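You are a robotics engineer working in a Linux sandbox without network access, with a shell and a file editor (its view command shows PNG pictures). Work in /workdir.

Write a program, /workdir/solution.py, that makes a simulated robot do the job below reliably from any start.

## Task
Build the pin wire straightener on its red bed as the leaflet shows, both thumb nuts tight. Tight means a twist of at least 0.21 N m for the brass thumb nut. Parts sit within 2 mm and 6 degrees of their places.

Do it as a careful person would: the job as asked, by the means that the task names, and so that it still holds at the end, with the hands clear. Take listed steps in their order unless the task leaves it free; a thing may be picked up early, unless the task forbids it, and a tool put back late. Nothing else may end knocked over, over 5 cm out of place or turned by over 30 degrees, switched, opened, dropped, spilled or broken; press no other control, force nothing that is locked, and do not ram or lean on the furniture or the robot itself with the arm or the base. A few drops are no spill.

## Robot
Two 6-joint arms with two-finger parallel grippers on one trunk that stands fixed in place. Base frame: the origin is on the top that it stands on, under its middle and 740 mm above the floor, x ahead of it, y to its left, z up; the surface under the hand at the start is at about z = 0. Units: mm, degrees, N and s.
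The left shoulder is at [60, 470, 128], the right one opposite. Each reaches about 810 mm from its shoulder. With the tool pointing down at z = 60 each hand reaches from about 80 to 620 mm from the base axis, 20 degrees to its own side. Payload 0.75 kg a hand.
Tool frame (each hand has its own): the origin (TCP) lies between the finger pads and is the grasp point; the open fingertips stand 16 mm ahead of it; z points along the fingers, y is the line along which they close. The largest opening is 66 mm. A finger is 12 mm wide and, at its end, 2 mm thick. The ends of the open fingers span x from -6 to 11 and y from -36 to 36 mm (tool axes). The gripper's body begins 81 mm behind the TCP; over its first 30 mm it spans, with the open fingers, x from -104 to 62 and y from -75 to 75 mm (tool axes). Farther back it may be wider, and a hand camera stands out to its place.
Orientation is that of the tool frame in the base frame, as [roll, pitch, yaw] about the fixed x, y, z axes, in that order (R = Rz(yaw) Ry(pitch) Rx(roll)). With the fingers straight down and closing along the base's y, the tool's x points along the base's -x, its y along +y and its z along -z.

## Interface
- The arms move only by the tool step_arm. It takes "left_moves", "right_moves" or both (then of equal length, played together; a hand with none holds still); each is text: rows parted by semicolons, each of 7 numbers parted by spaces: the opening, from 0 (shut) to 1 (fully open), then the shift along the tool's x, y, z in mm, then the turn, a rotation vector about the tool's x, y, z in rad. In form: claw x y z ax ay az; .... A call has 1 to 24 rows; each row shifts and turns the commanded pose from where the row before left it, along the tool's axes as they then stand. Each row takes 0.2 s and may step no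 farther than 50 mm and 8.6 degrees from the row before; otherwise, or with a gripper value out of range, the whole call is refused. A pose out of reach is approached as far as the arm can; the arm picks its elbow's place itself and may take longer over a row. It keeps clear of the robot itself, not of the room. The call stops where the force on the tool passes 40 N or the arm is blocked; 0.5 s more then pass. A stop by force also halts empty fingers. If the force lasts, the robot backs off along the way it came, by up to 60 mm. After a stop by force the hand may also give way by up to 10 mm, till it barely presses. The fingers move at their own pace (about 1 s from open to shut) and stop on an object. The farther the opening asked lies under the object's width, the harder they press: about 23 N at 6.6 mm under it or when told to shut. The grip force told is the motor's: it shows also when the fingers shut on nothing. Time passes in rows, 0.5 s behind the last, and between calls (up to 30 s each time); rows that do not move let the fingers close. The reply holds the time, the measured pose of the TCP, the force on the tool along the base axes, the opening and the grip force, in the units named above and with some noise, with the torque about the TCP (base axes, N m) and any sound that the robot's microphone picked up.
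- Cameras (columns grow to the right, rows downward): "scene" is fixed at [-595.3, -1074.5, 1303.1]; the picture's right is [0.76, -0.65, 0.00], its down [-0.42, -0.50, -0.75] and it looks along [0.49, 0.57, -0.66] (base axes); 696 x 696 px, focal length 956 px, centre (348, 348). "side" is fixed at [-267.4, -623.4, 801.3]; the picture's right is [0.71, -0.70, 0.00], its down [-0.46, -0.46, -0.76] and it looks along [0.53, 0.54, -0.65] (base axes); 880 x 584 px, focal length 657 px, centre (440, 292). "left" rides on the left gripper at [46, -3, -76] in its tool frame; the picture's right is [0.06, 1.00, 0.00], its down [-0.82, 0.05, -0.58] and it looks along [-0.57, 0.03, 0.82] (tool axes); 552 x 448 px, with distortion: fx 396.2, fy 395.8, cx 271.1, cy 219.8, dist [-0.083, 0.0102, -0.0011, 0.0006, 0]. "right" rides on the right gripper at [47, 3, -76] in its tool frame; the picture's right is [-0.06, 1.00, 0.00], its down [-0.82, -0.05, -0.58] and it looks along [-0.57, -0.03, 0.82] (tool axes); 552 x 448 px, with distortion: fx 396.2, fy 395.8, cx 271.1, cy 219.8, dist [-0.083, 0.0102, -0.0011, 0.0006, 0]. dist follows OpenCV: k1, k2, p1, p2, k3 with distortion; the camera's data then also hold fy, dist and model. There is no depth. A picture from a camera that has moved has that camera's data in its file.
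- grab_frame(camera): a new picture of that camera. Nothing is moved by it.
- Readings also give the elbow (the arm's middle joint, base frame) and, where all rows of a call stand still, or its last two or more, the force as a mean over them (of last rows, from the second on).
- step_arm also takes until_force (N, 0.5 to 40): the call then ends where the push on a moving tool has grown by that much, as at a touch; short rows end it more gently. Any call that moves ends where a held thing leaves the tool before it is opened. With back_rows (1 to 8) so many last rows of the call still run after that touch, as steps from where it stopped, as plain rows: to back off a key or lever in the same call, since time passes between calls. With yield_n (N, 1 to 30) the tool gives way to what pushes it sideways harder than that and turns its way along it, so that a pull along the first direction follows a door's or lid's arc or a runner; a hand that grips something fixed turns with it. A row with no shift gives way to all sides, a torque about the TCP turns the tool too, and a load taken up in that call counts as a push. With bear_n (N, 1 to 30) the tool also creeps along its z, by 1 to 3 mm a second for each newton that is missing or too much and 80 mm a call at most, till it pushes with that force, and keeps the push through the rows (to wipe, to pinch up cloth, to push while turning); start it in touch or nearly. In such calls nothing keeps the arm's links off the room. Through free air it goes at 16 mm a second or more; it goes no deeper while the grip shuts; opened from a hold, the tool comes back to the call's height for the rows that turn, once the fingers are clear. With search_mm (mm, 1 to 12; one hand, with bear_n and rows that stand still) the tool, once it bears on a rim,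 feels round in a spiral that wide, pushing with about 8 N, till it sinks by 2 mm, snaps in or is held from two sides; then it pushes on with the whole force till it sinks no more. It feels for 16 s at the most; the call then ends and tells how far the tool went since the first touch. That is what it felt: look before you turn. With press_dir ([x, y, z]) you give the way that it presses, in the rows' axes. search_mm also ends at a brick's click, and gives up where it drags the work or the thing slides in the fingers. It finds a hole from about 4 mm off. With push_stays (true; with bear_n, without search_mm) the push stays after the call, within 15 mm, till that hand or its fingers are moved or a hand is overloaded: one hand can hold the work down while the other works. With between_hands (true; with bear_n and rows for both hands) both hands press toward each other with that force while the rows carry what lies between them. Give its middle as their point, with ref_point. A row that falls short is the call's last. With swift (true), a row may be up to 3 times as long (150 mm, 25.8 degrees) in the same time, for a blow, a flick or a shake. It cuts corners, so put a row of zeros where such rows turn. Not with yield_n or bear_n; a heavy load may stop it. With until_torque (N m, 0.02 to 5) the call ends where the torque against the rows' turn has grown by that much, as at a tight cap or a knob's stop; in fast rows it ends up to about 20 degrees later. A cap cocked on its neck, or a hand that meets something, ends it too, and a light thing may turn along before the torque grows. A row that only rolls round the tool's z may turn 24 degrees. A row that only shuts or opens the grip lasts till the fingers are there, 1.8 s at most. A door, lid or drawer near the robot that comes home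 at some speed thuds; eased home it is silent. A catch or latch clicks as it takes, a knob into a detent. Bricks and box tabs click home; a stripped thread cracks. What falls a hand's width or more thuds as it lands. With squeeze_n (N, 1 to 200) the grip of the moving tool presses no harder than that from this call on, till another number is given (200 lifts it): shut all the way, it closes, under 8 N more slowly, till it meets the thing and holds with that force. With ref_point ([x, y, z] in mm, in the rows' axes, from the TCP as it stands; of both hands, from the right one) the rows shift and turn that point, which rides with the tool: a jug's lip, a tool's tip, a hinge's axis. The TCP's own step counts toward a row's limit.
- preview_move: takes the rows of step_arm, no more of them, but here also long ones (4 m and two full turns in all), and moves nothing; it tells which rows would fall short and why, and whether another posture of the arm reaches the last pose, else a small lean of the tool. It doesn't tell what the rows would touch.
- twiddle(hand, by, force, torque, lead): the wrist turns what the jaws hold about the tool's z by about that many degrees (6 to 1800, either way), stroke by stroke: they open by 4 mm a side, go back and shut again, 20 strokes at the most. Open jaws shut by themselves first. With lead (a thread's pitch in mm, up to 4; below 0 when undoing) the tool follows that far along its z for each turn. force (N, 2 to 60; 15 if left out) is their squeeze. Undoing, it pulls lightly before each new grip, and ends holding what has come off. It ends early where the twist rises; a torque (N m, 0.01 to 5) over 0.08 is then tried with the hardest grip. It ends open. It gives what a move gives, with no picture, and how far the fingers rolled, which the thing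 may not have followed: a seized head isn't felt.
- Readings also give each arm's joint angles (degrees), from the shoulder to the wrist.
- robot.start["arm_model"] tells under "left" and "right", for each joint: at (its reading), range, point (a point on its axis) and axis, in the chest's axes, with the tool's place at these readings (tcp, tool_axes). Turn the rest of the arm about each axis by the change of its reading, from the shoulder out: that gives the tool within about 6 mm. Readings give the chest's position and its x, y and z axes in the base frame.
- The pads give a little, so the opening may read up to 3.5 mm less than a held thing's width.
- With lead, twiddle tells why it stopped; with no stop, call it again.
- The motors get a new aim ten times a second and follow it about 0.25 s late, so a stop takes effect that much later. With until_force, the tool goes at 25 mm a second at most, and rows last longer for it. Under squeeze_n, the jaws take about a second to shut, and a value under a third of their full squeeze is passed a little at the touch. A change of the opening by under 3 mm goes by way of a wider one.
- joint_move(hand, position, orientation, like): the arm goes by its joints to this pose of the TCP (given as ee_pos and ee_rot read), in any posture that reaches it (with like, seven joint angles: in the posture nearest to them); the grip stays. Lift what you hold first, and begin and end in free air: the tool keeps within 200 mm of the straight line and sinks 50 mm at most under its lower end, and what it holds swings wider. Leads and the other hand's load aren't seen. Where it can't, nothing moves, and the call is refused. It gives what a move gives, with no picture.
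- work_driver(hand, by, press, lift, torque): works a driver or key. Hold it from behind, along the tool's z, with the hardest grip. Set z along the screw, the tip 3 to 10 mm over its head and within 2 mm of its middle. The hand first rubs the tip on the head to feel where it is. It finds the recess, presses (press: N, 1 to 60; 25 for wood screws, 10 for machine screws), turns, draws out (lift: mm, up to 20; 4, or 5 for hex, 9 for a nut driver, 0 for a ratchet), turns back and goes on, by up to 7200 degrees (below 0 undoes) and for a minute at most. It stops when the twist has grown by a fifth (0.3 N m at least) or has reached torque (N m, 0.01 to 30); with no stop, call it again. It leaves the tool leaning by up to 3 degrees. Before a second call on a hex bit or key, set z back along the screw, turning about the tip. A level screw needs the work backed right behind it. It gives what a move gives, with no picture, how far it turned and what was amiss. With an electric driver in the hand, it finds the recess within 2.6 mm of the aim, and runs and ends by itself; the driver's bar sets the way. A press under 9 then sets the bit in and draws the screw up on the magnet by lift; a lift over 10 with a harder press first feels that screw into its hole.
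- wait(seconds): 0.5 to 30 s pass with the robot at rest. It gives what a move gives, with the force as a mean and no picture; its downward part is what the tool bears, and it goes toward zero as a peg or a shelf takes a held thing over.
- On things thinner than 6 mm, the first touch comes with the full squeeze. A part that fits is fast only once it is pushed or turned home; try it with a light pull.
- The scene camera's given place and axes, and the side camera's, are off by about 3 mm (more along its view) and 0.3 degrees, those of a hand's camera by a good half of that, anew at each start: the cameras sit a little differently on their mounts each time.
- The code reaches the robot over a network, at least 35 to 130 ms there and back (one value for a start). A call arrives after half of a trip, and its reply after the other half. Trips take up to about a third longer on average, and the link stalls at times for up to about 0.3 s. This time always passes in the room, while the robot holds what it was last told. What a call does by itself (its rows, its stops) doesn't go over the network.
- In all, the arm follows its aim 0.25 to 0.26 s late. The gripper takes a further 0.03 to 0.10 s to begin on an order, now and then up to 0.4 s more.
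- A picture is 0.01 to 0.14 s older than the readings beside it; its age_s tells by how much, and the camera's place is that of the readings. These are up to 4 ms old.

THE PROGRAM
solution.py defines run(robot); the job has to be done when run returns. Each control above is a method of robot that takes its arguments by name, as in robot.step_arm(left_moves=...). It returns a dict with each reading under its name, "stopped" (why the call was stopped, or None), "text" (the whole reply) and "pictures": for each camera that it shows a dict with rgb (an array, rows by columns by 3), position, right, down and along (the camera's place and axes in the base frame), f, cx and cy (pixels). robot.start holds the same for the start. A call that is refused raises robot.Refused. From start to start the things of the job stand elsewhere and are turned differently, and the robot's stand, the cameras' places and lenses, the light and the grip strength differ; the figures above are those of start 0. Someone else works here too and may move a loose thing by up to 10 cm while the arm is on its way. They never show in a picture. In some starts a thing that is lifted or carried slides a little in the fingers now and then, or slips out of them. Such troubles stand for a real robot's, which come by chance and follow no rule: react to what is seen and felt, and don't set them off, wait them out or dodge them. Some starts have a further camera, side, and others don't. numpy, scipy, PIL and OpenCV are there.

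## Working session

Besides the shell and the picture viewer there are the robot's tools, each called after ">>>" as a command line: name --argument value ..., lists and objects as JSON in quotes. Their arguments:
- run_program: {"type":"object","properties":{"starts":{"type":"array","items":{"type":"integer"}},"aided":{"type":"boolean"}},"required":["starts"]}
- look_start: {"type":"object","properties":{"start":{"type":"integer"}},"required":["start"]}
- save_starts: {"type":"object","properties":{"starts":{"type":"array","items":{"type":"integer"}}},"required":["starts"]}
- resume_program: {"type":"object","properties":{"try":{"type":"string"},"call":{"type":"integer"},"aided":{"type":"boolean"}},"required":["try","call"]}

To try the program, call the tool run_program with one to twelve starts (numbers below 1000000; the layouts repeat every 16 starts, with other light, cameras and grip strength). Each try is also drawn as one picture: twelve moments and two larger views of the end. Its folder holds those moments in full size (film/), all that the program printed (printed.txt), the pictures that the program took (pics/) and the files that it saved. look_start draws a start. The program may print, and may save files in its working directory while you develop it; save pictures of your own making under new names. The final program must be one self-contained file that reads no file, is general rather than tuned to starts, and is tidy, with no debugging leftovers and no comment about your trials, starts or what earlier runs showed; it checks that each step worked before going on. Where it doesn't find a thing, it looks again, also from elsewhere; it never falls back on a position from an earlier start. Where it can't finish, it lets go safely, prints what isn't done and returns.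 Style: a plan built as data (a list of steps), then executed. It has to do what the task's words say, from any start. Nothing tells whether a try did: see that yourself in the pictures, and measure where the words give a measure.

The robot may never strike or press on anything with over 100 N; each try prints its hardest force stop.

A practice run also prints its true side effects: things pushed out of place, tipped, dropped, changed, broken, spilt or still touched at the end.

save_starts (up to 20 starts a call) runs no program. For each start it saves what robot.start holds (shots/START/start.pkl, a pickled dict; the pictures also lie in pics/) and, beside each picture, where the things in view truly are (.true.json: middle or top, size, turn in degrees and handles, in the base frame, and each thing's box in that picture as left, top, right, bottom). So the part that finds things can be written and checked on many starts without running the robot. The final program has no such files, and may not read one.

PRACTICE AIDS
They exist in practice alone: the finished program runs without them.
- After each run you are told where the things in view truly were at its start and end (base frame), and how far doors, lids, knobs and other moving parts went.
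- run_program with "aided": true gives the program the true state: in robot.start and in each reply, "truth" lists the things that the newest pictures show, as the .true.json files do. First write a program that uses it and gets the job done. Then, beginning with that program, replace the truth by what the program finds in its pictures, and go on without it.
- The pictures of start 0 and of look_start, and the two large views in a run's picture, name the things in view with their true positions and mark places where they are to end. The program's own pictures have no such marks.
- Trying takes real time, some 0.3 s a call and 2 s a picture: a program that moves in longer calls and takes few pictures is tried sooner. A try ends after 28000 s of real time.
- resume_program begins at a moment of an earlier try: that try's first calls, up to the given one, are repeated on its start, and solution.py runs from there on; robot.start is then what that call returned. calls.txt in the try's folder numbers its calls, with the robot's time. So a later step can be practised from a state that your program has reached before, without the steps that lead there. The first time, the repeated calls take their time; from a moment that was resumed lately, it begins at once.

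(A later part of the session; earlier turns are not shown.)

```bash
cd /workdir && cat src/35_find.py
```

```text
# ---------------------------------------------------------------------------------------
# Finding the parts
# ---------------------------------------------------------------------------------------

class TopView:
    """The level z around a place as seen from straight above, searched for circles."""

    def __init__(self, view, z, middle=None, reach=330, step=1.25):
        self.step = step
        middle = view.on_level(view.centre - [0, 50], z)[0] if middle is None else middle
        span = np.arange(-reach, reach + self.step, self.step)
        self.grid = at_height(np.stack(np.meshgrid(middle[0] + span, middle[1] + span), axis=-1), z)
        index = np.indices(self.grid.shape[:2], np.float32) / 8
        coarse = view.project(self.grid[::8, ::8]).astype(np.float32)
        colours, seen = view.sample(cv2.remap(coarse, index[1], index[0], cv2.INTER_LINEAR, borderValue=(-9, -9)))
        seen &= (self.grid - view.pose[:3, 3]) @ view.pose[:3, 2] > 20
        tones = np.log(cv2.GaussianBlur(colours, (0, 0), 0.7) + 12)
        self.paleness = tones.min(axis=-1)
        gx, gy = (cv2.Sobel(tones, -1, *order) / 8 for order in ((1, 0), (0, 1)))
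        # Each pixel's edge direction as a doubled angle (cosine, sine), faded where the edge is weak.
        field = np.stack([(gx * gx - gy * gy).sum(axis=-1), (2 * gx * gy).sum(axis=-1)])
        self.field = field * cv2.erode(seen.astype(np.uint8), np.ones((5, 5))) / (np.hypot(*field) + 0.03 ** 2)

    def roundness(self, radius):
        """For each pixel, how well the edges around it form a circle of this radius."""
        radius /= self.step
        span = np.arange(-int(radius + 3), int(radius + 3) + 1)
        spokes = span + 1j * span[:, None]
        weights = np.exp(-0.5 * ((np.abs(spokes) - radius) / 0.6) ** 2)
        kernel = weights * np.exp(2j * np.angle(spokes)) / weights.sum()
        return cv2.filter2D(self.field[0], -1, kernel.real) + cv2.filter2D(self.field[1], -1, kernel.imag)

    def pale_disc(self, radius):
        """For each pixel, how much paler most of a disc is than most of what lies around it."""
        def around(distance):
            offsets = np.rint(circle(distance / self.step, count=12)[0, :, :2]).astype(int)
            return np.sort([np.roll(self.paleness, offset, (0, 1)) for offset in offsets], axis=0)

        return around(radius - 1.3)[2] - around(radius + 2.3)[8]

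    def peaks(self, score, threshold, most):
        """Places of the highest local maxima of a score."""
        found = (score > threshold) & (score == cv2.dilate(score, np.ones((7, 7))))
        return self.grid[found][np.argsort(-score[found])[:most]]


def circles(middles, radii, count=32):
    """An outline of several level circles."""
    radii = np.broadcast_to(radii, len(middles))
    return np.concatenate([circle(radius, count=count) + middle for middle, radius in zip(middles, radii)], axis=1)


def segments(starts, ends, count):
    """An outline along some straight lines."""
    shares = np.linspace(0.04, 0.96, count) + np.array([[0], [1e-3]])
    return np.concatenate([a + shares[..., None] * np.subtract(b, a) for a, b in zip(starts, ends)], axis=1)


def face_outline(kind):
    """The edges of a part's top face, in its own frame."""
    if kind is PLATE:
        return circles(at_height(PLATE_HOLES, 0), PLATE_BORES)
    return circles(np.zeros((2, 3)), [kind.face, kind.bore or kind.face], 56)


def axle_outline(view, middle, margin=0.0):
    """The sides and ends that a view shows of an axle, in the frame of its middle."""
    x, y, z = apply(inverse(middle), view.pose[:3, 3])
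    radius, half = AXLE.width / 2 + margin, AXLE.height / 2 + margin
    sides = np.array([(0, radius, half - 2), (0, -radius, half - 2)])
    ends = np.array([(-np.sign(z * end - half ** 2) * AXLE.face, 1.5, end) for end in (half, -half)])
    outline = np.concatenate([segments(sides, sides * [1, 1, -1], 24), segments(ends, ends * [1, -1, 1], 8)], axis=1)
    return apply(turn("z", np.degrees(np.arctan2(y, x))), outline)


def colour_around(view, pose, radius):
    """The median colour on a circle as a share of the table's, or None if little of it is in view."""
    colours, seen = view.colours(apply(pose, circle(radius)[0]))
    return (np.median(colours[seen], axis=0) + 1) / view.tint if seen.sum() > 12 else None


def is_brass(colour):
    return colour is not None and colour[2] < 0.8 * colour[1] and colour[1] > 0.72 * colour[0]


def is_grey(colour):
    return colour is not None and colour[2] > colour[1] > 1.06 * colour[0]


def has_colour_of(kind, view, face):
    """Whether a face has its kind's colour.  The plate's has to hide the red bed."""
    if kind is PLATE:
        colours, seen = view.colours(apply(face, at_height(np.mgrid[-22:23:4, -105:106:5].reshape(2, -1).T, 0)))
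        return np.sum(is_red(colours) & seen) < 0.08 * seen.sum()
    colour = colour_around(view, face, (kind.face + kind.bore) / 2)
    return is_brass(colour) if kind.brass else is_grey(colour)


def find_rings(view, rings, middle=None, reach=330):
    """Rings that lie on the table: the kind, the middle of the face and the quality of each."""
    top, found = TopView(view, 13, middle, reach), []
    for ring in rings:
        outline = face_outline(ring)
        for peak in top.peaks(np.minimum(top.roundness(ring.face), top.roundness(ring.bore) + 0.1), 0.55, 10):
            guess = view.on_level(view.project(peak), ring.height)[0]
            reaches = np.array([2, 1.5]) * max(1, 250 / norm(guess - view.pose[:3, 3]))
            place, quality = fit_outline([view], lambda xyz: outline + xyz, guess, [4, 4, 4], reaches)
            if quality > 0.7 and has_colour_of(ring, view, shift(place)):
                found.append((ring, view.on_level(view.project(place), ring.height)[0], quality))
    return found


def fit_face(view, kind, pose, reach=3.0):
    """The pose of a ring's or the plate's top face near a guess, and the share of its edges that were found.

    A ring is kept on its level: its chamfers make its size too unsure to tell its distance.
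    """
    scale = view.focal[0] / norm(pose[:3, 3] - view.pose[:3, 3])
    reaches = np.maximum(np.array([reach, reach / 2, 0.8, 0.6]) * scale, 2)
    if kind is PLATE:
        def moved(v):
            return pose @ nudge(v[:3], v[3:6])

        values, support = fit_outline([view], lambda v: apply(moved(v), circles(at_height(PLATE_HOLES, 0), PLATE_BORES + v[6])),
                                      np.zeros(7), np.array([2, 2, 1, 0.5, 0.1, 1, 0.2]), reaches)
        return moved(values), support
    values, support = fit_outline([view], lambda v: apply(pose, circles(at_height([v[:2]] * 2, 0), v[2:], 56)),
                                  [0, 0, kind.face, kind.bore], np.array([2, 2, 0.05, 0.05]), reaches)
    return pose @ shift([*values[:2], 0]), support


def find_face(view, kind, guess, reach):
    """Like fit_face, for a ring that may be as far as `reach` from the guess, or a plate that may have tipped."""
    if kind is PLATE:
        fits = [fit_face(view, PLATE, guess @ turn("x", pitch), 6 if pitch == 0 else 4) for pitch in (0, -3, 3, -6, 6, -9, 9, -12, 12)]
    else:
        top = TopView(view, guess[2, 3], guess[:3, 3], reach + kind.face + 5, 0.8)
        peaks = top.peaks(top.roundness(kind.face) + top.roundness(kind.bore), 0.4, 3)
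        offsets = [np.zeros(3)] + [peak - guess[:3, 3] for peak in peaks if 1.5 < norm(peak - guess[:3, 3]) < reach]
        fits = [fit_face(view, kind, shift(offset) @ guess) for offset in offsets]
    return max(fits, key=lambda fit: fit[1])


def fit_tumbled(views, kind, guess):
    """Fit a ring's face or an axle's middle, at any height and tilt, that the first view shows about like a guess.

    Gives that pose and the share of its edges that were found.
    """
    def outline(view, margin):
        if kind is AXLE:
            return axle_outline(view, guess, margin)
        return circles(np.zeros((2, 3)), [kind.face + margin, kind.bore + margin], 20 if margin else 56)

    pixel, tilts = views[0].project(guess[:3, 3]), np.arange(-42, 43, 7)
    places = np.vstack([views[0].on_level(pixel, z) for z in np.arange(min(kind.height, kind.width / 2) - 4, 88, 2.5)])
    attitudes = (guess @ turn("x", tilts)[:, None] @ turn("y", tilts)).reshape(-1, 4, 4)
    poses, contrast = (shift(places - guess[:3, 3])[:, None] @ attitudes).reshape(-1, 4, 4), 0
    for view in views:
        tones = np.log(view.image + np.float32(12))
        (inner, seen), (outer, _) = (view.sample(view.project(apply(poses, outline(view, m)[0])), tones) for m in (-0.9, 0.9))
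        contrast = contrast + (np.minimum(norm(inner - outer), 0.35) * seen).sum(axis=1)
    outlines = np.array([outline(view, 0) for view in views])
    return max((refit(views, outlines, pose, [3, 3, 5, 8, 8]) for pose in poses[np.argsort(-contrast)[:4]]), key=lambda fit: fit[1])


def refit(views, outlines, pose, spread, reaches=(3, 2, 2)):
    """Shift and tilt a round part's pose until its outlines fit; gives it and the share of the edges that were found."""
    def moved(v):
        return pose @ nudge(v[:3], [*v[3:], 0])

    values, support = fit_outline(views, lambda v: apply(moved(v), outlines), np.zeros(5), np.array(spread), reaches)
    return moved(values), support


def lay_axle(middle):
    """The pose, x upward, of a fallen axle with this middle.  Close above the table or the bed it can only lie level."""
    x, y, z = middle[:3, 2]
    height, tilt = middle[2, 3], np.degrees(np.arcsin(z))
    for level in (AXLE.width / 2, BED_TOP + AXLE.width / 2):
        if abs(height - level) < 4 and abs(tilt) < 10:
            height, tilt = level, 0
    attitude = turn("z", np.degrees(np.arctan2(-y, -x))) @ turn("y", tilt - 90)
    return shift(at_height(middle[:3, 3], height)) @ attitude @ shift(UP * AXLE.height / 2)


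def find_bores(view, ring):
    """Guesses, on some level, at the face of a ring however it lies: whatever could be its bore."""
    top = TopView(view, 30)
    return [shift(peak) for peak in top.peaks(top.roundness(ring.bore), 0.45, 40) if has_colour_of(ring, view, shift(peak))]


def find_bars(view):
    """Guesses at the middle of an axle that lies on its side: the pale bars of about its size."""
    top, bars = TopView(view, AXLE.width / 2), []
    ridges = cv2.morphologyEx(top.paleness, cv2.MORPH_TOPHAT, cv2.getStructuringElement(cv2.MORPH_ELLIPSE, (15, 15)))
    for threshold in (0.2, 0.35, 0.6):
        mask = cv2.morphologyEx((ridges > threshold).astype(np.uint8), cv2.MORPH_OPEN, np.ones((2, 2)))
        for contour in cv2.findContours(mask, cv2.RETR_LIST, cv2.CHAIN_APPROX_SIMPLE)[0]:
            middle, sides, yaw = cv2.minAreaRect(top.grid[contour[:, 0, 1], contour[:, 0, 0], :2].astype(np.float32))
            bar = shift([*middle, AXLE.width / 2]) @ turn("z", yaw + 90 * (sides[1] > sides[0])) @ turn("y", -90)
            if (38 < max(sides) < 68 and 4 < min(sides) < 16 and is_grey(colour_around(view, shift(bar[:3, 3]), 2))
                    and all(norm((bar - other)[:3, 3]) > 3 for other in bars)):
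                bars.append(bar)
    return bars


def match_pattern(spots, pattern, tolerance):
    """The pose (x, y, yaw) that lays most points of a pattern on spots, and how many it lays there."""
    spots, pattern = spots[:, :2] @ [1, 1j], pattern @ [1, 1j]
    best, most = None, 0
    for i, j in itertools.combinations(range(len(pattern)), 2):
        spins = (spots[None] - spots[:, None]) / (pattern[j] - pattern[i])
        for a, b in np.argwhere(np.abs(np.abs(spins) - 1) * abs(pattern[j] - pattern[i]) < tolerance):
            spin = spins[a, b] / abs(spins[a, b])
            origin = (spots[a] + spots[b] - spin * (pattern[i] + pattern[j])) / 2
            gaps = np.abs(origin + spin * pattern - spots[:, None]).min(axis=0)
            score = np.sum((gaps < tolerance) * (1 - 0.1 * gaps / tolerance))
            if score > most:
                best, most = np.array([origin.real, origin.imag, np.degrees(np.angle(spin))]), score
    return best, int(np.ceil(most))


def find_axle_tops(view, z):
    """Places of what looks like the top of an axle at the height z."""
    top = TopView(view, z)
    return [spot for spot in top.peaks(top.roundness(4.5) * (top.pale_disc(AXLE.face) > 0.12), 0.5, 30)
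            if is_grey(colour_around(view, shift(spot), 2))]


def find_axle_top(view, place, reach):
    """The middle of an axle's top face within reach of a place, on its level, or None."""
    top = TopView(view, place[2], place, reach + 10, 0.6)
    peaks = [peak for peak in top.peaks(top.pale_disc(AXLE.face), 0.12, 20)
             if norm(peak - place) < reach and is_grey(colour_around(view, shift(peak), 2))]
    if not peaks:
        return None
    # The rim's highlight is cut off at the face's own shade, so that it doesn't pull the middle aside.
    top = TopView(view, place[2], peaks[0], 10, 0.2)
    spokes = norm(top.grid - peaks[0])
    shade = np.median(top.paleness[spokes < 2])
    kernel = (np.clip((AXLE.face - spokes) / 0.4, -1, 1) * (spokes < AXLE.face * 2 ** 0.5))[20:-20, 20:-20]
    score = cv2.filter2D(np.clip(top.paleness - shade, -0.5, -0.05), -1, kernel - (kernel != 0) * kernel[kernel != 0].mean())
    return top.grid[spokes < 3][score[spokes < 3].argmax()]


def find_axle_foot(view, foot, hole):
    """The middle of a held axle's foot, on the level of a guess, from its edge against the dark hole; or None."""
    towards = turn("z", np.degrees(np.arctan2(*(view.pose[:3, 3] - foot)[1::-1])))
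    places = foot + np.arange(-12, 12, 0.1)[:, None] * towards[:3, 0]
    edges = places[:, None] + apply(towards @ turn("z", np.arange(-30, 31, 10)), [4.9, 0, 1.5])
    shade = np.log(view.colours(edges)[0].sum(axis=-1) + 30).mean(axis=1)
    against_hole = norm(view.on_level(view.project(edges[:, 3]), hole[2]) - hole) < HOLE_RADIUS - 1.2
    contrast = (np.roll(shade, 4) - np.roll(shade, -4)) * against_hole
    best = contrast[5:-5].argmax() + 5
    LOG("  foot", contrast[best], (places[best] - foot) @ towards[:3, 0], against_hole.sum())
    return places[best] if contrast[best] > 0.5 and against_hole[[best - 2, best + 2]].all() else None


def find_plate_holes(view, z):
    """Places of what looks like a hole of the bridge plate, if its face is at the height z."""
    top = TopView(view, z)
    return [spot for spot in top.peaks(top.roundness(5.2), 0.5, 20) if is_grey(colour_around(view, shift(spot), 8))]


def find_leaflet(views):
    """The pose of the middle of the leaflet's foot edge: the large pale sheet that leans back."""
    slope = np.hypot(LEAFLET_SETBACK, LEAFLET_HEIGHT)
    shades = [np.log(cv2.morphologyEx(view.image.min(axis=2), cv2.MORPH_CLOSE, np.ones((7, 7))) + np.float32(20))
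              for view in views]

    def border(margin):
        across, up = LEAFLET_WIDTH / 2 + margin, np.array([-margin, slope + margin]) / slope
        corners = [(u * LEAFLET_SETBACK, a, u * LEAFLET_HEIGHT) for u, a in zip(up[[0, 0, 1, 1]], [-across, across, across, -across])]
        return segments(np.array(corners), np.roll(corners, -1, 0), 7)[0]

    best = np.array([450.0, 0, 0])
    for step, counts in ((20, (11, 22, 5)), (7, (4, 4, 4)), (2, (4, 4, 4))):
        axes = [value + step * scale * np.arange(-n, n + 1) for value, scale, n in zip(best, (1, 1, 0.3), counts)]
        poses = np.stack(np.meshgrid(*axes), axis=-1).reshape(-1, 3)
        frames, contrast = shift(at_height(poses, 0)) @ turn("z", poses[:, 2]), 0
        for view, shade in zip(views, shades):
            if view.arm is None or step < 20:
                inside, outside = (view.project(apply(frames, border(m))) for m in (-step - 1, step + 1))
                (pale, seen), (dark, also_seen) = view.sample(inside, shade), view.sample(outside, shade)
                contrast = contrast + (np.clip(pale - dark, 0, 1) * seen * also_seen).sum(axis=1)
        best = poses[contrast.argmax()]
    return flat_pose(*best)
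```

```bash
cd /workdir && cat src/40_bench.py
```

```text
# ---------------------------------------------------------------------------------------
# What stands on the table, and how far a hand keeps from it
# ---------------------------------------------------------------------------------------

class Solid:
    """A box with rounded upright edges, given by the pose of the middle of its top."""

    def __init__(self, top, size, rounding=0.0):
        self.to_local = inverse(top @ shift([0, 0, -size[2] / 2]))
        self.half, self.rounding = np.array(size) / 2 - [rounding, rounding, 0], rounding
        self.top = top[2, 3] if top[2, 2] > 0.999 else np.inf

    def distance(self, points):
        def beyond(a, b):
            return np.hypot(np.maximum(a, 0), np.maximum(b, 0)) + np.minimum(np.maximum(a, b), 0)

        x, y, z = np.moveaxis(np.abs(apply(self.to_local, points)) - self.half, -1, 0)
        return beyond(beyond(x, y) - self.rounding, z)


def block(frame, x, y, top, width, length, rounding=0.0):
    """A solid that stands on the table."""
    return Solid(frame @ shift([x, y, top]), [width, length, top + 50], rounding)


def pillar(frame, x, y, top, radius):
    return block(frame, x, y, top, 2 * radius, 2 * radius, radius)


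def slope(frame, foot, head, thickness, width):
    """A solid that leans from its foot (x, z) to its head (x, z)."""
    run, rise = np.subtract(head, foot)
    top = frame @ shift([head[0], 0, head[1]]) @ turn("y", np.degrees(np.arctan2(run, rise)))
    return Solid(top, [thickness, width, np.hypot(run, rise)])


def box_points(low, high, counts):
    return np.array(list(itertools.product(*map(np.linspace, low, high, counts))))


HAND_BODY = np.vstack([box_points((-32, -75, -111), (32, 75, -81), (3, 7, 2)),
                       box_points((-110, -25, -140), (-45, 25, -81), (3, 3, 2)),
                       box_points((-25, -40, -225), (25, 40, -140), (2, 3, 3)),
                       box_points((33, -15, -95), (62, 15, -63), (2, 2, 2))])


def hand_points(opening, held=None):
    """Points on the hand and on what it holds, in the tool's frame."""
    fingers = finger_points(opening, [0, 5, 10, 16, 23, 32, 45, 62, 80], (-5.0, 10.5))
    points = [fingers.reshape(-1, 3), HAND_BODY]
    if held is not None:
        half = np.array([held.kind.width, held.kind.length, 0]) / 2
        points.append(apply(held.pose, box_points(-half - UP * held.kind.height, half, (2, 7, 2))))
    return np.vstack(points)


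class Bench:
    """The places of the bed, the leaflet, the rack, the plate's stand and the parts."""

    def __init__(self, shoulders):
        self.shoulders = shoulders
        self.bed = self.leaflet = self.rack = self.stand = None
        self.parts = []

    def loose(self, kind):
        return [part for part in self.parts if part.kind is kind and not part.built]

    def in_work_area(self, points, margin=0.0):
        x, y = np.moveaxis(np.asarray(points)[..., :2] - self.bed[:2, 3], -1, 0)
        return (x < WORK_DEPTH - margin) & (y < WORK_LEFT - margin) & (y > WORK_RIGHT + margin)

    def on_fixture(self, place):
        """Whether a place lies on the bed, the rack or the plate's stand, or under the leaflet."""
        areas = [(self.bed, 47, 139), (self.rack, 20, 106), (self.stand, 27, 88),
                 (self.leaflet @ shift([300, 0, 0]), 300, LEAFLET_WIDTH / 2)]
        return any(frame is not None and np.all(np.abs(apply(inverse(frame), place)[:2]) < half) for frame, *half in areas)

    def solids(self, without=None):
        base, bed = np.eye(4), self.bed
        solids = [pillar(base, 0, 0, 58, 51), pillar(base, 0, 0, 95, 40), slope(base, (0, 60), (-160, 600), 44, 60),
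                  slope(self.leaflet, (0, 0), (LEAFLET_SETBACK, LEAFLET_HEIGHT), 16, LEAFLET_WIDTH + 16),
                  slope(self.leaflet, (LEAFLET_DEPTH, 0), (LEAFLET_SETBACK - 20, LEAFLET_HEIGHT - 40), 30, LEAFLET_WIDTH + 16)]
        for x, y, _ in self.shoulders:
            solids += [pillar(base, x, y, 90, 68), Solid(shift([x, y, 200]), [196, 196, 110], 98)]
        if bed is not None:
            area = shift(bed[:3, 3])
            solids += [block(area, WORK_DEPTH + 100, 0, 900, 200, 3000), block(area, 0, WORK_LEFT + 100, 900, 3000, 200),
                       block(area, 0, WORK_RIGHT - 200, 105, 400, 400),
                       block(bed, 0, 0, 11, 94, 278), block(bed, 0, 0, BED_TOP, 80, 228)]
            for x, y in STUDS:
                solids += [block(bed, x, y, POST_TOP, 28, 20), pillar(bed, x, y, STUD_TOP, 4)]
        if self.rack is not None:
            solids.append(block(self.rack, 0, 0, RACK_TOP, 40, 212))
        if self.stand is not None:
            solids.append(block(self.stand, 0, 0, 8, 58, 178))
        for part in self.parts:
            if part is not without:
                kind = part.kind
                solids.append(Solid(part.pose, [kind.width, kind.length, kind.height], kind.width / 2 * (kind.face > 0)))
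        return solids


def clearance(arm, q, points, solids, cap):
    """For each row of joint angles, how far the arm and the points on its hand keep from the solids, up to `cap`."""
    elbow, wrist, _ = (frame[:, :3, 3] for frame in arm.frames(q))
    tools = arm.pose_at(q)
    places = np.concatenate([apply(tools, points), np.linspace(elbow, wrist, 5, axis=1)], axis=1).astype(np.float32)
    radii = np.append(np.zeros(len(points)), [62, 50, 45, 45, 45])
    middles = places.mean(axis=1)
    spans = (norm(places - middles[:, None]) + radii).max(axis=1)
    nearest = np.full(len(q), float(cap))
    for solid in solids:
        rows = solid.distance(middles) - spans < nearest
        columns = (places[..., 2].min(axis=0) - radii < solid.top + cap)
        if rows.any() and columns.any():
            gaps = solid.distance(places[rows][:, columns]) - radii[columns]
            nearest[rows] = np.minimum(nearest[rows], gaps.min(axis=1))
    return nearest


# ---------------------------------------------------------------------------------------
# Choosing how to hold a part
# ---------------------------------------------------------------------------------------

LOOK_BACK, LIFT, HOVER = 55.0, 45.0, 22.0
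PICK_GAP = 12.0  # how much wider than a part the fingers open
TIP = np.array([3.0, 0.0, FINGER_TIP])
HEAVY_REACH = 555.0  # how far out the middle of the hand may be for the shoulder to lift the plate


def pick_opening(part):
    return part.kind.width + (8.0 if part.tumbled and part.kind in RINGS else PICK_GAP)


def release_opening(kind):
    return kind.width + (5.0 if kind is ROLLER else PICK_GAP)


def held_pose(part, lean, spin=0.0):
    """Where a part is to sit in the tool's frame: its grip on the middle of the pads."""
    grip = min(part.kind.grip, 0.6 * part.kind.height) if part.tumbled else part.kind.grip
    dip = max(np.sin(np.radians(lean)) * (corner - TIP[0]) for corner in (-2, 10))
    return shift(TIP) @ turn("y", lean - 180) @ turn("z", spin) @ shift(UP * (grip - dip))


@dataclass
class Stance:
    """How an arm stands when the part that it holds is at a pose."""
    arm: Arm
    held: np.ndarray  # the part in the tool's frame
    spin: float  # how far a round part is turned about its axis
    cost: float = 0.0

    def tool(self, pose):
        return pose @ turn("z", self.spin) @ inverse(self.held)


def best_stance(arm, held, part, solids, rise, shunned=()):
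    """The cheapest stance in which to leave a part at its pose coming from `rise` above, or with no rise to take it.

    Tool poses like the `shunned` ones cost more.
    """
    spins = np.zeros(1) if part.kind is PLATE else np.arange(0, 360, 7.5)
    tools = Stance(arm, held, spins).tool(part.pose)
    ways = [shift(UP * share * (rise or LIFT)) @ tools for share in (0, 0.5, 1)]
    if not rise:
        ways += [tools @ shift(-UP * LOOK_BACK * share) for share in (0.5, 1)]
    q = arm.joints_for(np.stack(ways, axis=1))
    room = np.minimum(q - JOINT_LOW, JOINT_HIGH - q).min(axis=1)
    costs = np.where(room.min(axis=1) > 0, 0.0, np.inf)
    if part.kind is PLATE:
        reach = norm((apply(tools, -UP * arm.links[2] / 2) - arm.shoulder)[:, :2])
        costs += np.where(reach < HEAVY_REACH, 0.1 * np.maximum(reach - 500, 0), np.inf)
    rows = np.flatnonzero(np.isfinite(costs))
    if len(rows):
        level = max(apply(tools[rows[0]], TIP)[2], part.place[2] - part.kind.height + 0.5)
        points = hand_points(release_opening(part.kind) if rise else pick_opening(part))
        gap = clearance(arm, q[rows].reshape(-1, 6), points, [solid for solid in solids if solid.top > level], 12)
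        gap = np.minimum(gap.reshape(len(rows), -1).min(axis=1), apply(tools[rows], HAND_BODY)[..., 2].min(axis=1))
        if part.tumbled and not rise:
            lowest = apply(tools[rows], points)[..., 2].min(axis=1)
            gap = np.minimum(gap, 2 + np.minimum(lowest, clearance(arm, q[rows, 0], points, solids, 12)))
        costs[rows] += np.where(gap > 0, 60 / (np.maximum(gap, 0) + 1), np.inf)
        costs[rows] += 0.25 * np.maximum(25 - room[rows], 0).sum(axis=1) + 0.015 * np.abs(q[rows, 0, 5])
        # A nearly straight elbow makes fine moves shaky.
        costs[rows] += (0.012 if rise else 0.003) * np.maximum(70 - q[rows, 0, 2], 0) ** 2
        for other in shunned:
            costs[rows] += 25 * np.exp(-(angle_of(inverse(other) @ tools[rows]) / 30) ** 2)
    return Stance(arm, held, spins[costs.argmin()], costs.min())


def leans_for(part, goal):
    """The angles between the fingers and a part's axis that are worth trying, the smallest first."""
    if part.kind is PLATE:
        # Leaning more, the fingers hold the plate by their corners alone and it tips.
        return 0, 5, -5, 10, -10, 15, 20
    if part.kind is AXLE and part.tumbled:
        # Taken at a slant, a fallen axle is stood up by a quarter turn.
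        return (-40, -45, -50, 55) if goal[2, 2] > 0.9 else (-70, 70, -90, 90)
    return sorted(range(-45, 41, 5), key=abs)


def plan_transfer(arms, bench, part, goal, rise, shunned=()):
    """The cheapest pair of stances in which one arm takes a part and leaves it at a goal, and its cost."""
    solids, best, least = bench.solids(without=part), None, np.inf
    for lean in leans_for(part, goal):
        if least < 11 + 0.2 * abs(lean):
            break
        for arm, spin in itertools.product(arms, (90, -90) if part.kind is PLATE else (0,)):
            held = held_pose(part, lean, spin)
            take = best_stance(arm, held, part, solids, 0, shunned)
            cost = take.cost + 0.2 * abs(lean)
            if cost + 4 < least:
                leave = best_stance(arm, held, Part(part.kind, goal), solids, rise)
                if cost + leave.cost < least:
                    best, least = (take, leave), cost + leave.cost
    return best, least


def free_spots(bench, kind, near, lying=False):
    """Poses in which a part could stand or lie on the table with room for a hand, the nearest to a place first."""
    places = at_height(np.mgrid[120:560:20, -600:600:20].reshape(2, -1).T, kind.width / 2 if lying else kind.height)
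    places = places[bench.in_work_area(places, 100)]
    places = places[np.argsort(norm(places - near))]
    yaws = [0, 90, 180, 270] if lying else [0, -30, 30] if kind is PLATE else [0]
    spots = (shift(places)[:, None] @ turn("z", yaws) @ turn("y", -90 * lying)).reshape(-1, 4, 4)
    spine = np.linspace([0, -0.5, 0], [0, 0.5, 0], 7) * (kind.length - kind.width) + UP * (4 - kind.height)
    spine = np.vstack([spine, np.zeros(3)])
    solids = bench.solids() + [pillar(np.eye(4), x, y, 90, 145) for x, y, _ in bench.shoulders]
    room = np.min([solid.distance(apply(spots, spine)) for solid in solids], axis=(0, 2)) - kind.width / 2
    chosen = []
    for spot in spots[room > 30]:
        if all(norm((spot - other)[:3, 3]) > 50 or angle_of(inverse(other) @ spot) > 1 for other in chosen):
            chosen.append(spot)
    return chosen
```

```bash
cd /workdir && cat src/50_survey.py
```

```text
# ---------------------------------------------------------------------------------------
# Getting about, and looking around
# ---------------------------------------------------------------------------------------

# Views of the bed for calibration: yaw off the arm's heading, lean, and the camera's distance.
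BED_VIEWS = [(0, 5, 290), (40, -5, 250), (-25, -5, 270), (60, 10, 210), (30, 25, 260), (0, 20, 210),
             (-35, 25, 270), (-50, 5, 230), (-20, 10, 190), (15, -8, 195), (25, 5, 340)]
BEST_RAY = np.array([-np.sin(np.radians(25)), 0, np.cos(np.radians(25))])
TRAVEL_GAP = 25.0


class Scout:
    """Moves the arms between places without touching anything, and keeps the bench's map."""

    def __init__(self, robot):
        self.robot = robot
        self.arms = [Arm(robot, hand) for hand in ("left", "right")]
        self.bench = Bench([arm.shoulder for arm in self.arms])
        self.fixed_cameras = [name for name in ("scene", "side") if name in robot.start["pictures"]]
        self.views, self.sightings, self.spots = [], [], {}

    # Getting about

    def gaps(self, arm, q):
        """How far an arm, with what it holds, keeps from everything at each row of joint angles."""
        points = hand_points(arm.opening, arm.held)
        return np.minimum(clearance(arm, q, points, self.bench.solids(), TRAVEL_GAP),
                          apply(arm.pose_at(q), points)[..., 2].min(axis=1))

    def travel(self, arm, pose):
        """Bring an arm to a pose by the first route that keeps clear, with the other arm out of the way."""
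        for other in self.arms:
            if other is not arm and self.in_the_way(other):
                self.swing(other, self.parking(other))
        self.swing(arm, pose)

    def side_ways(self, arm, pose):
        """Ways that bring a load to a pose over the bed from the bed's side rather than across the work."""
        bed = self.bench.bed
        start, end = (apply(inverse(bed), tool[:3, 3]) for tool in (arm.pose, pose))
        lane = np.array([85.0, 165.0])
        if np.all(np.abs(start[:2]) < lane * 0.6) or np.any(np.abs(end[:2]) > lane):
            return []
        ways = []
        for side in (1, -1) if start[0] > 0 else (-1, 1):
            stops = [np.clip(start[1], -lane[1], lane[1])] * int(side * start[0] < lane[0]) + [end[1]]
            poses = shift(apply(bed, [(side * lane[0], y, end[2]) for y in stops]) - pose[:3, 3]) @ pose
            if side * start[0] > -40 and arm.reaches(poses).all():
                ways.append(list(arm.joints_for(poses)))
        return ways

    def swing(self, arm, pose):
        def raised(q, height):
            tool = arm.pose_at(q)
            return arm.joints_for(shift(UP * max(height - tool[2, 3], 0)) @ tool)

        def tucked(q):
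            tool = tool_pose(at_height(arm.shoulder + apply(turn("z", q[0]), [290, 0, 0]), 230), q[0] - q[5])
            return arm.joints_for(tool)

        start, goal = arm.q, arm.joints_for(pose)
        if not np.isfinite(goal).all():
            raise Trouble("a pose is out of reach")
        heavy = arm.held is not None and arm.held.kind is PLATE
        ways = self.side_ways(arm, pose) if arm.held and not heavy else []
        routes = ways + [[raised(start, pose[2, 3])] + way for way in ways]
        routes += [[]] + [[raised(start, height), raised(goal, height)] for height in (130, 180)]
        routes += [[raised(start, 150), tucked(start), tucked(goal), raised(goal, 150)]]
        best, widest = None, -np.inf
        for route in routes:
            corners = [q for q in [start, *route, goal] if np.isfinite(q).all()]
            path = np.vstack([np.linspace(a, b, 2 + int(np.abs(b - a).max() / 2)) for a, b in zip(corners, corners[1:])])
            gaps = self.gaps(arm, path)
            # Near its ends a route may keep as close as they are.
            places = arm.pose_at(path)[:, :3, 3]
            needed = np.minimum.reduce([gaps[end] + 0.15 * norm(places - places[end]) for end in (0, -1)])
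            spare = (gaps - np.minimum(needed, TRAVEL_GAP)).min()
            if spare > widest:
                best, widest, narrowest = path, spare, gaps[1:].min() - min(gaps[0], 0)
            if spare > -2:
                break
        LOG("  swing", arm.hand, pose[:3, 3], len(route), round(widest, 1), round(narrowest, 1))
        if narrowest < -1:
            raise Trouble("there is no clear way")
        stopped = arm.follow(best, 22 if heavy else 40)["stopped"]
        if stopped:
            raise Trouble(f"the arm was {stopped}")

    @staticmethod
    def parking(arm):
        return tool_pose(at_height(arm.shoulder + [240, -30 * arm.side, 0], 260), 0)

    def in_the_way(self, arm):
        return norm(arm.pose[:3, 3] - self.parking(arm)[:3, 3]) > 40

    def park(self):
        for arm in sorted(self.arms, key=lambda arm: -arm.pose[2, 3]):
            if self.in_the_way(arm):
                self.swing(arm, self.parking(arm))

    # Looking around

    def glance(self, arm, pose):
        """The view from a pose, or None if the arm doesn't get there."""
        arm.opening = FULL_OPENING
        try:
            self.travel(arm, pose)
        except Trouble as trouble:
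            LOG("NO GLANCE", trouble)
            return None
        return arm.look()

    def look_at(self, arm, target, turned, lean, distance):
        """A view of a target from a clear pose near the wished one (`turned` is off the arm's heading), or None."""
        options = itertools.product((0, -15, 15, -30, 30), (0, 6, 12, 20, 28), (0, 25, 50, 90, 140))
        options = np.array(sorted(options, key=lambda option: np.abs(option) @ [1, 1.5, 0.5]))
        poses = tool_pose(target, arm.heading_to(target) + turned + options[:, 0], lean + options[:, 1],
                          arm.mount[:3, 3] + BEST_RAY * (distance + options[:, 2:]))
        arm.opening = FULL_OPENING
        for pose in poses[arm.reaches(poses, 6)]:
            if self.gaps(arm, arm.joints_for(pose)[None])[0] >= TRAVEL_GAP:
                return self.glance(arm, pose)
        return None

    def note_overview(self):
        """Rough places of the leaflet and the bed from the fixed cameras."""
        self.views = [View(self.robot.grab_frame(camera=name)["pictures"][name]) for name in self.fixed_cameras]
        self.bench.leaflet = find_leaflet(self.views)
        self.bench.bed = next(iter(bed_candidates(self.views)), None)

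    def red_patches(self):
        """Where the bed may be, as the fixed cameras show and then as the hands' cameras do."""
        yield from bed_candidates(self.views)[:2]
        for heading, arm in itertools.product((-60, -20), self.arms):
            place = arm.shoulder + apply(turn("z", heading * arm.side), [260, 0, 200])
            view = self.glance(arm, tool_pose(place, heading * arm.side, 20))
            yield from bed_candidates([view])[:1] if view else []

    def find_bed(self):
        """Move the arms out of the fixed cameras' view, and try the red patches until one has the bed's holes."""
        self.note_overview()
        self.park()
        self.note_overview()
        for self.bench.bed in self.red_patches():
            self.sightings = []
            if all(map(self.calibrate_arm, sorted(self.arms, key=lambda arm: norm(arm.shoulder - self.bench.bed[:3, 3])))):
                for view in self.views:
                    view.update()
                self.bench.leaflet = find_leaflet(self.views)
                return
        raise Trouble("the red bed is not to be seen")

    def calibrate_arm(self, arm):
        """Look at the bare bed's holes from many sides; gives whether they showed often enough."""
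        count = 0
        for turned, lean, distance in BED_VIEWS:
            view = self.look_at(arm, at_height(self.bench.bed[:3, 3], BED_TOP), turned * arm.side, lean, distance)
            if view is None:
                continue
            arm.learn_bias(view)
            self.views.append(view)
            pixels = find_holes(view, self.bench.bed, trusted=count >= 3)
            LOG(" bedview", arm.hand, turned, lean, distance, None if pixels is None else np.isfinite(pixels).sum() // 2)
            if pixels is not None:
                self.sightings.append((view, pixels))
                count += 1
                if count <= 4:
                    self.bench.bed, _ = calibrate(self.arms, self.sightings, self.bench.bed)
        if count < 4:
            return False
        self.bench.bed, misfit = calibrate(self.arms, self.sightings, self.bench.bed)
        arm.tint = table_tint([view for view in self.views if view.arm is arm], self.bench.bed)
        LOG("calib", arm.hand, count, misfit, self.bench.bed[:2, 3], yaw_of(self.bench.bed), arm.errors)
        return misfit < 1

    def note_rings(self, view, middle=None, reach=330):
        """Enter the loose rings that a view shows into the map; gives those parts."""
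        noted = []
        for kind, place, quality in find_rings(view, RINGS, middle, reach):
            if not self.bench.in_work_area(place, -50) or self.bench.on_fixture(place):
                continue
            quality *= min(1.0, (300 / norm(place - view.pose[:3, 3])) ** 0.5)
            part = next((part for part in self.bench.parts if part.kind in RINGS and not part.built
                         and norm(part.place[:2] - place[:2]) < 16), None)
            if part is None:
                part = Part(kind, shift(place), quality)
                self.bench.parts.append(part)
            elif not part.tumbled and (quality >= part.quality - 0.05 or (part.kind is kind and view.arm and middle is not None)):
                part.kind, part.pose, part.quality = kind, shift(place), quality
            noted.append(part)
        return noted

    def note_tumbled(self, view, kind):
        """Enter a fallen axle, or a ring that lies tilted or on top of something, once further views have borne it out."""
        def is_new(pose):
            pixel = view.project(pose[:3, 3])
            known = [apply(part.pose, -UP * depth) for part in self.bench.parts if part.kind is kind]
            return self.bench.in_work_area(pose[:3, 3]) and all(norm(view.on_level(pixel, p[2])[0] - p) > 9 for p in known)

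        depth = AXLE.height / 2 if kind is AXLE else 0
        for guess in filter(is_new, find_bars(view) if kind is AXLE else find_bores(view, kind)):
            pose, support = fit_tumbled([view], kind, guess)
            LOG("  tumbled?", pose[:3, 3], pose[:3, 2], support)
            if support > 0.65 and is_new(pose):
                views = [view, *filter(None, (self.look_at(view.arm, pose[:3, 3], turned, 0, 180) for turned in (45, -45)))]
                pose, support = fit_tumbled(views, kind, guess)
                LOG("  tumbled!", pose[:3, 3], pose[:3, 2], support, len(views))
                keep_view("tumbled_" + kind.name, views[-1], part=pose)
                if support > 0.6 and is_new(pose):
                    self.bench.parts.append(Part(kind, lay_axle(pose) if kind is AXLE else pose))
                    return

    def note_pattern(self, view, find, z, pattern, needed):
        """Add a view's spots on a level to those that its arm has seen; gives the pattern's pose once enough of it is among them."""
        spots = self.spots.setdefault((view.arm.hand, z), [])
        for spot in find(view, z):
            if self.bench.in_work_area(spot):
                spots[:] = [other for other in spots[-60:] if norm(other - spot) > 4] + [spot]
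        pose, count = match_pattern(np.reshape(spots, (-1, 3)), pattern, 3.5)
        return flat_pose(*pose) if count >= needed else None

    def note_axles(self, view):
        bench, top = self.bench, RACK_FLOOR + AXLE.height
        if bench.rack is None:
            bench.rack = self.note_pattern(view, find_axle_tops, top, RACK_SLOTS, 5)
            if bench.rack is not None:
                bench.parts += [Part(AXLE, shift(place)) for place in apply(bench.rack, at_height(RACK_SLOTS, top))]
            return
        slots = [place for place in apply(bench.rack, at_height(RACK_SLOTS, top)) if find_axle_top(view, place, 5) is not None]
        strays = [place for place in find_axle_tops(view, AXLE.height) if bench.in_work_area(place) and not bench.on_fixture(place)]
        for place in slots + strays:
            if self.missing([AXLE]) and all(norm((part.place - place)[:2]) > 25 for part in bench.parts):
                closer = self.look_at(view.arm, place, 0, 10, 170)
                if closer and find_axle_top(closer, place, 5) is not None:
                    bench.parts.append(Part(AXLE, shift(place)))

    def note_plate(self, view):
        for floor in (STAND_TOP, 0):
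            pose = self.note_pattern(view, find_plate_holes, floor + PLATE.height, PLATE_HOLES, 6)
            if pose is not None:
                if floor and self.bench.stand is None:
                    self.bench.stand = pose
                self.bench.parts.append(Part(PLATE, pose @ shift(UP * (floor + PLATE.height))))
                return

    def note_resting_plate(self, views):
        """Enter the plate if it rests above its place, on the studs or the axles."""
        fits = [(view, *find_face(view, PLATE, self.bench.bed @ shift(UP * z), 0)) for view in views for z in (59, 64, 69, 74)]
        view, pose, support = max(fits, key=lambda fit: fit[2])
        LOG("  resting", apply(inverse(self.bench.bed), pose[:3, 3]), pose[:3, 2], support)
        if support > 0.5 and has_colour_of(PLATE, view, pose):
            self.bench.parts.append(Part(PLATE, pose))

    def note_view(self, view):
        """Enter what a view shows into the map."""
        if view.arm is None:
            view.tint = table_tint([view], self.bench.bed)
            self.note_rings(view, self.bench.bed[:3, 3], 520)
            return
        self.note_rings(view)
        if self.missing([AXLE]):
            self.note_axles(view)
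        if self.missing([PLATE]):
            self.note_plate(view)

    def missing(self, kinds):
        return [kind for kind in kinds if sum(part.kind is kind for part in self.bench.parts) < kind.count]

    def search(self, kinds, earlier=(), trail=(), most=30):
        """Take the views that show most of what is least seen so far, until all parts of these kinds are found.

        The surroundings of the places on a `trail` come first.
        """
        grid = at_height(np.mgrid[20:700:35, -900:900:35].reshape(2, -1).T, max(kind.height for kind in kinds))
        grid = grid[self.bench.in_work_area(grid, 60)]
        grid = grid[np.min([solid.distance(grid) for solid in self.bench.solids()[:-len(self.bench.parts) or None]], axis=0) > -10]
        options = []
        for arm in self.arms:
            headings, radii, turns, leans = np.mgrid[-105:46:15, 210:520:75, -135:136:45, -15:16:15].reshape(4, -1)
            places = arm.shoulder + radii[:, None] * turn("z", headings * arm.side)[:, :3, 0]
            poses = tool_pose(at_height(places, 235), headings * arm.side + turns, leans)
            poses = poses[arm.reaches(poses, 5)]
            arm.opening = FULL_OPENING
            poses = poses[self.gaps(arm, arm.joints_for(poses)) >= TRAVEL_GAP]
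            lens = next(view for view in self.views if view.arm is arm)
            options += [(arm, pose, shown) for pose, shown in zip(poses, lens.shows(poses @ arm.camera_in_tool(), grid))]
        unseen = np.prod([1 - 0.7 * view.shows(view.pose[None], grid)[0] for view in earlier if view.arm] + [np.ones(len(grid))], axis=0)
        if len(trail):
            unseen *= 0.03 + np.exp(-(norm(grid[:, None, :2] - np.array(trail)[:, :2]).min(axis=1) / 110) ** 2)
        for _ in range(most):
            if not self.missing(kinds):
                return
            gains = [(shown @ unseen) * (1.0 if self.in_the_way(arm) else 0.7) for arm, _, shown in options]
            arm, pose, shown = options.pop(int(np.argmax(gains)))
            view = self.glance(arm, pose)
            if view is None:
                continue
            self.views.append(view)
            if len(trail) and self.missing([AXLE]):
                self.note_tumbled(view, AXLE)
            self.note_view(view)
            for ring in self.missing(kinds):
                if len(trail) and ring in RINGS:
                    self.note_tumbled(view, ring)
            unseen *= 1 - 0.7 * shown
            LOG(" search", arm.hand, pose[:3, 3], round(max(gains), 1), [kind.name for kind in self.missing(kinds)])

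    def survey(self):
        for view in reversed(self.views):
            self.note_view(view)
        self.search((AXLE, PLATE) + RINGS, self.views)
        self.bench.leaflet = find_leaflet(self.views)
```

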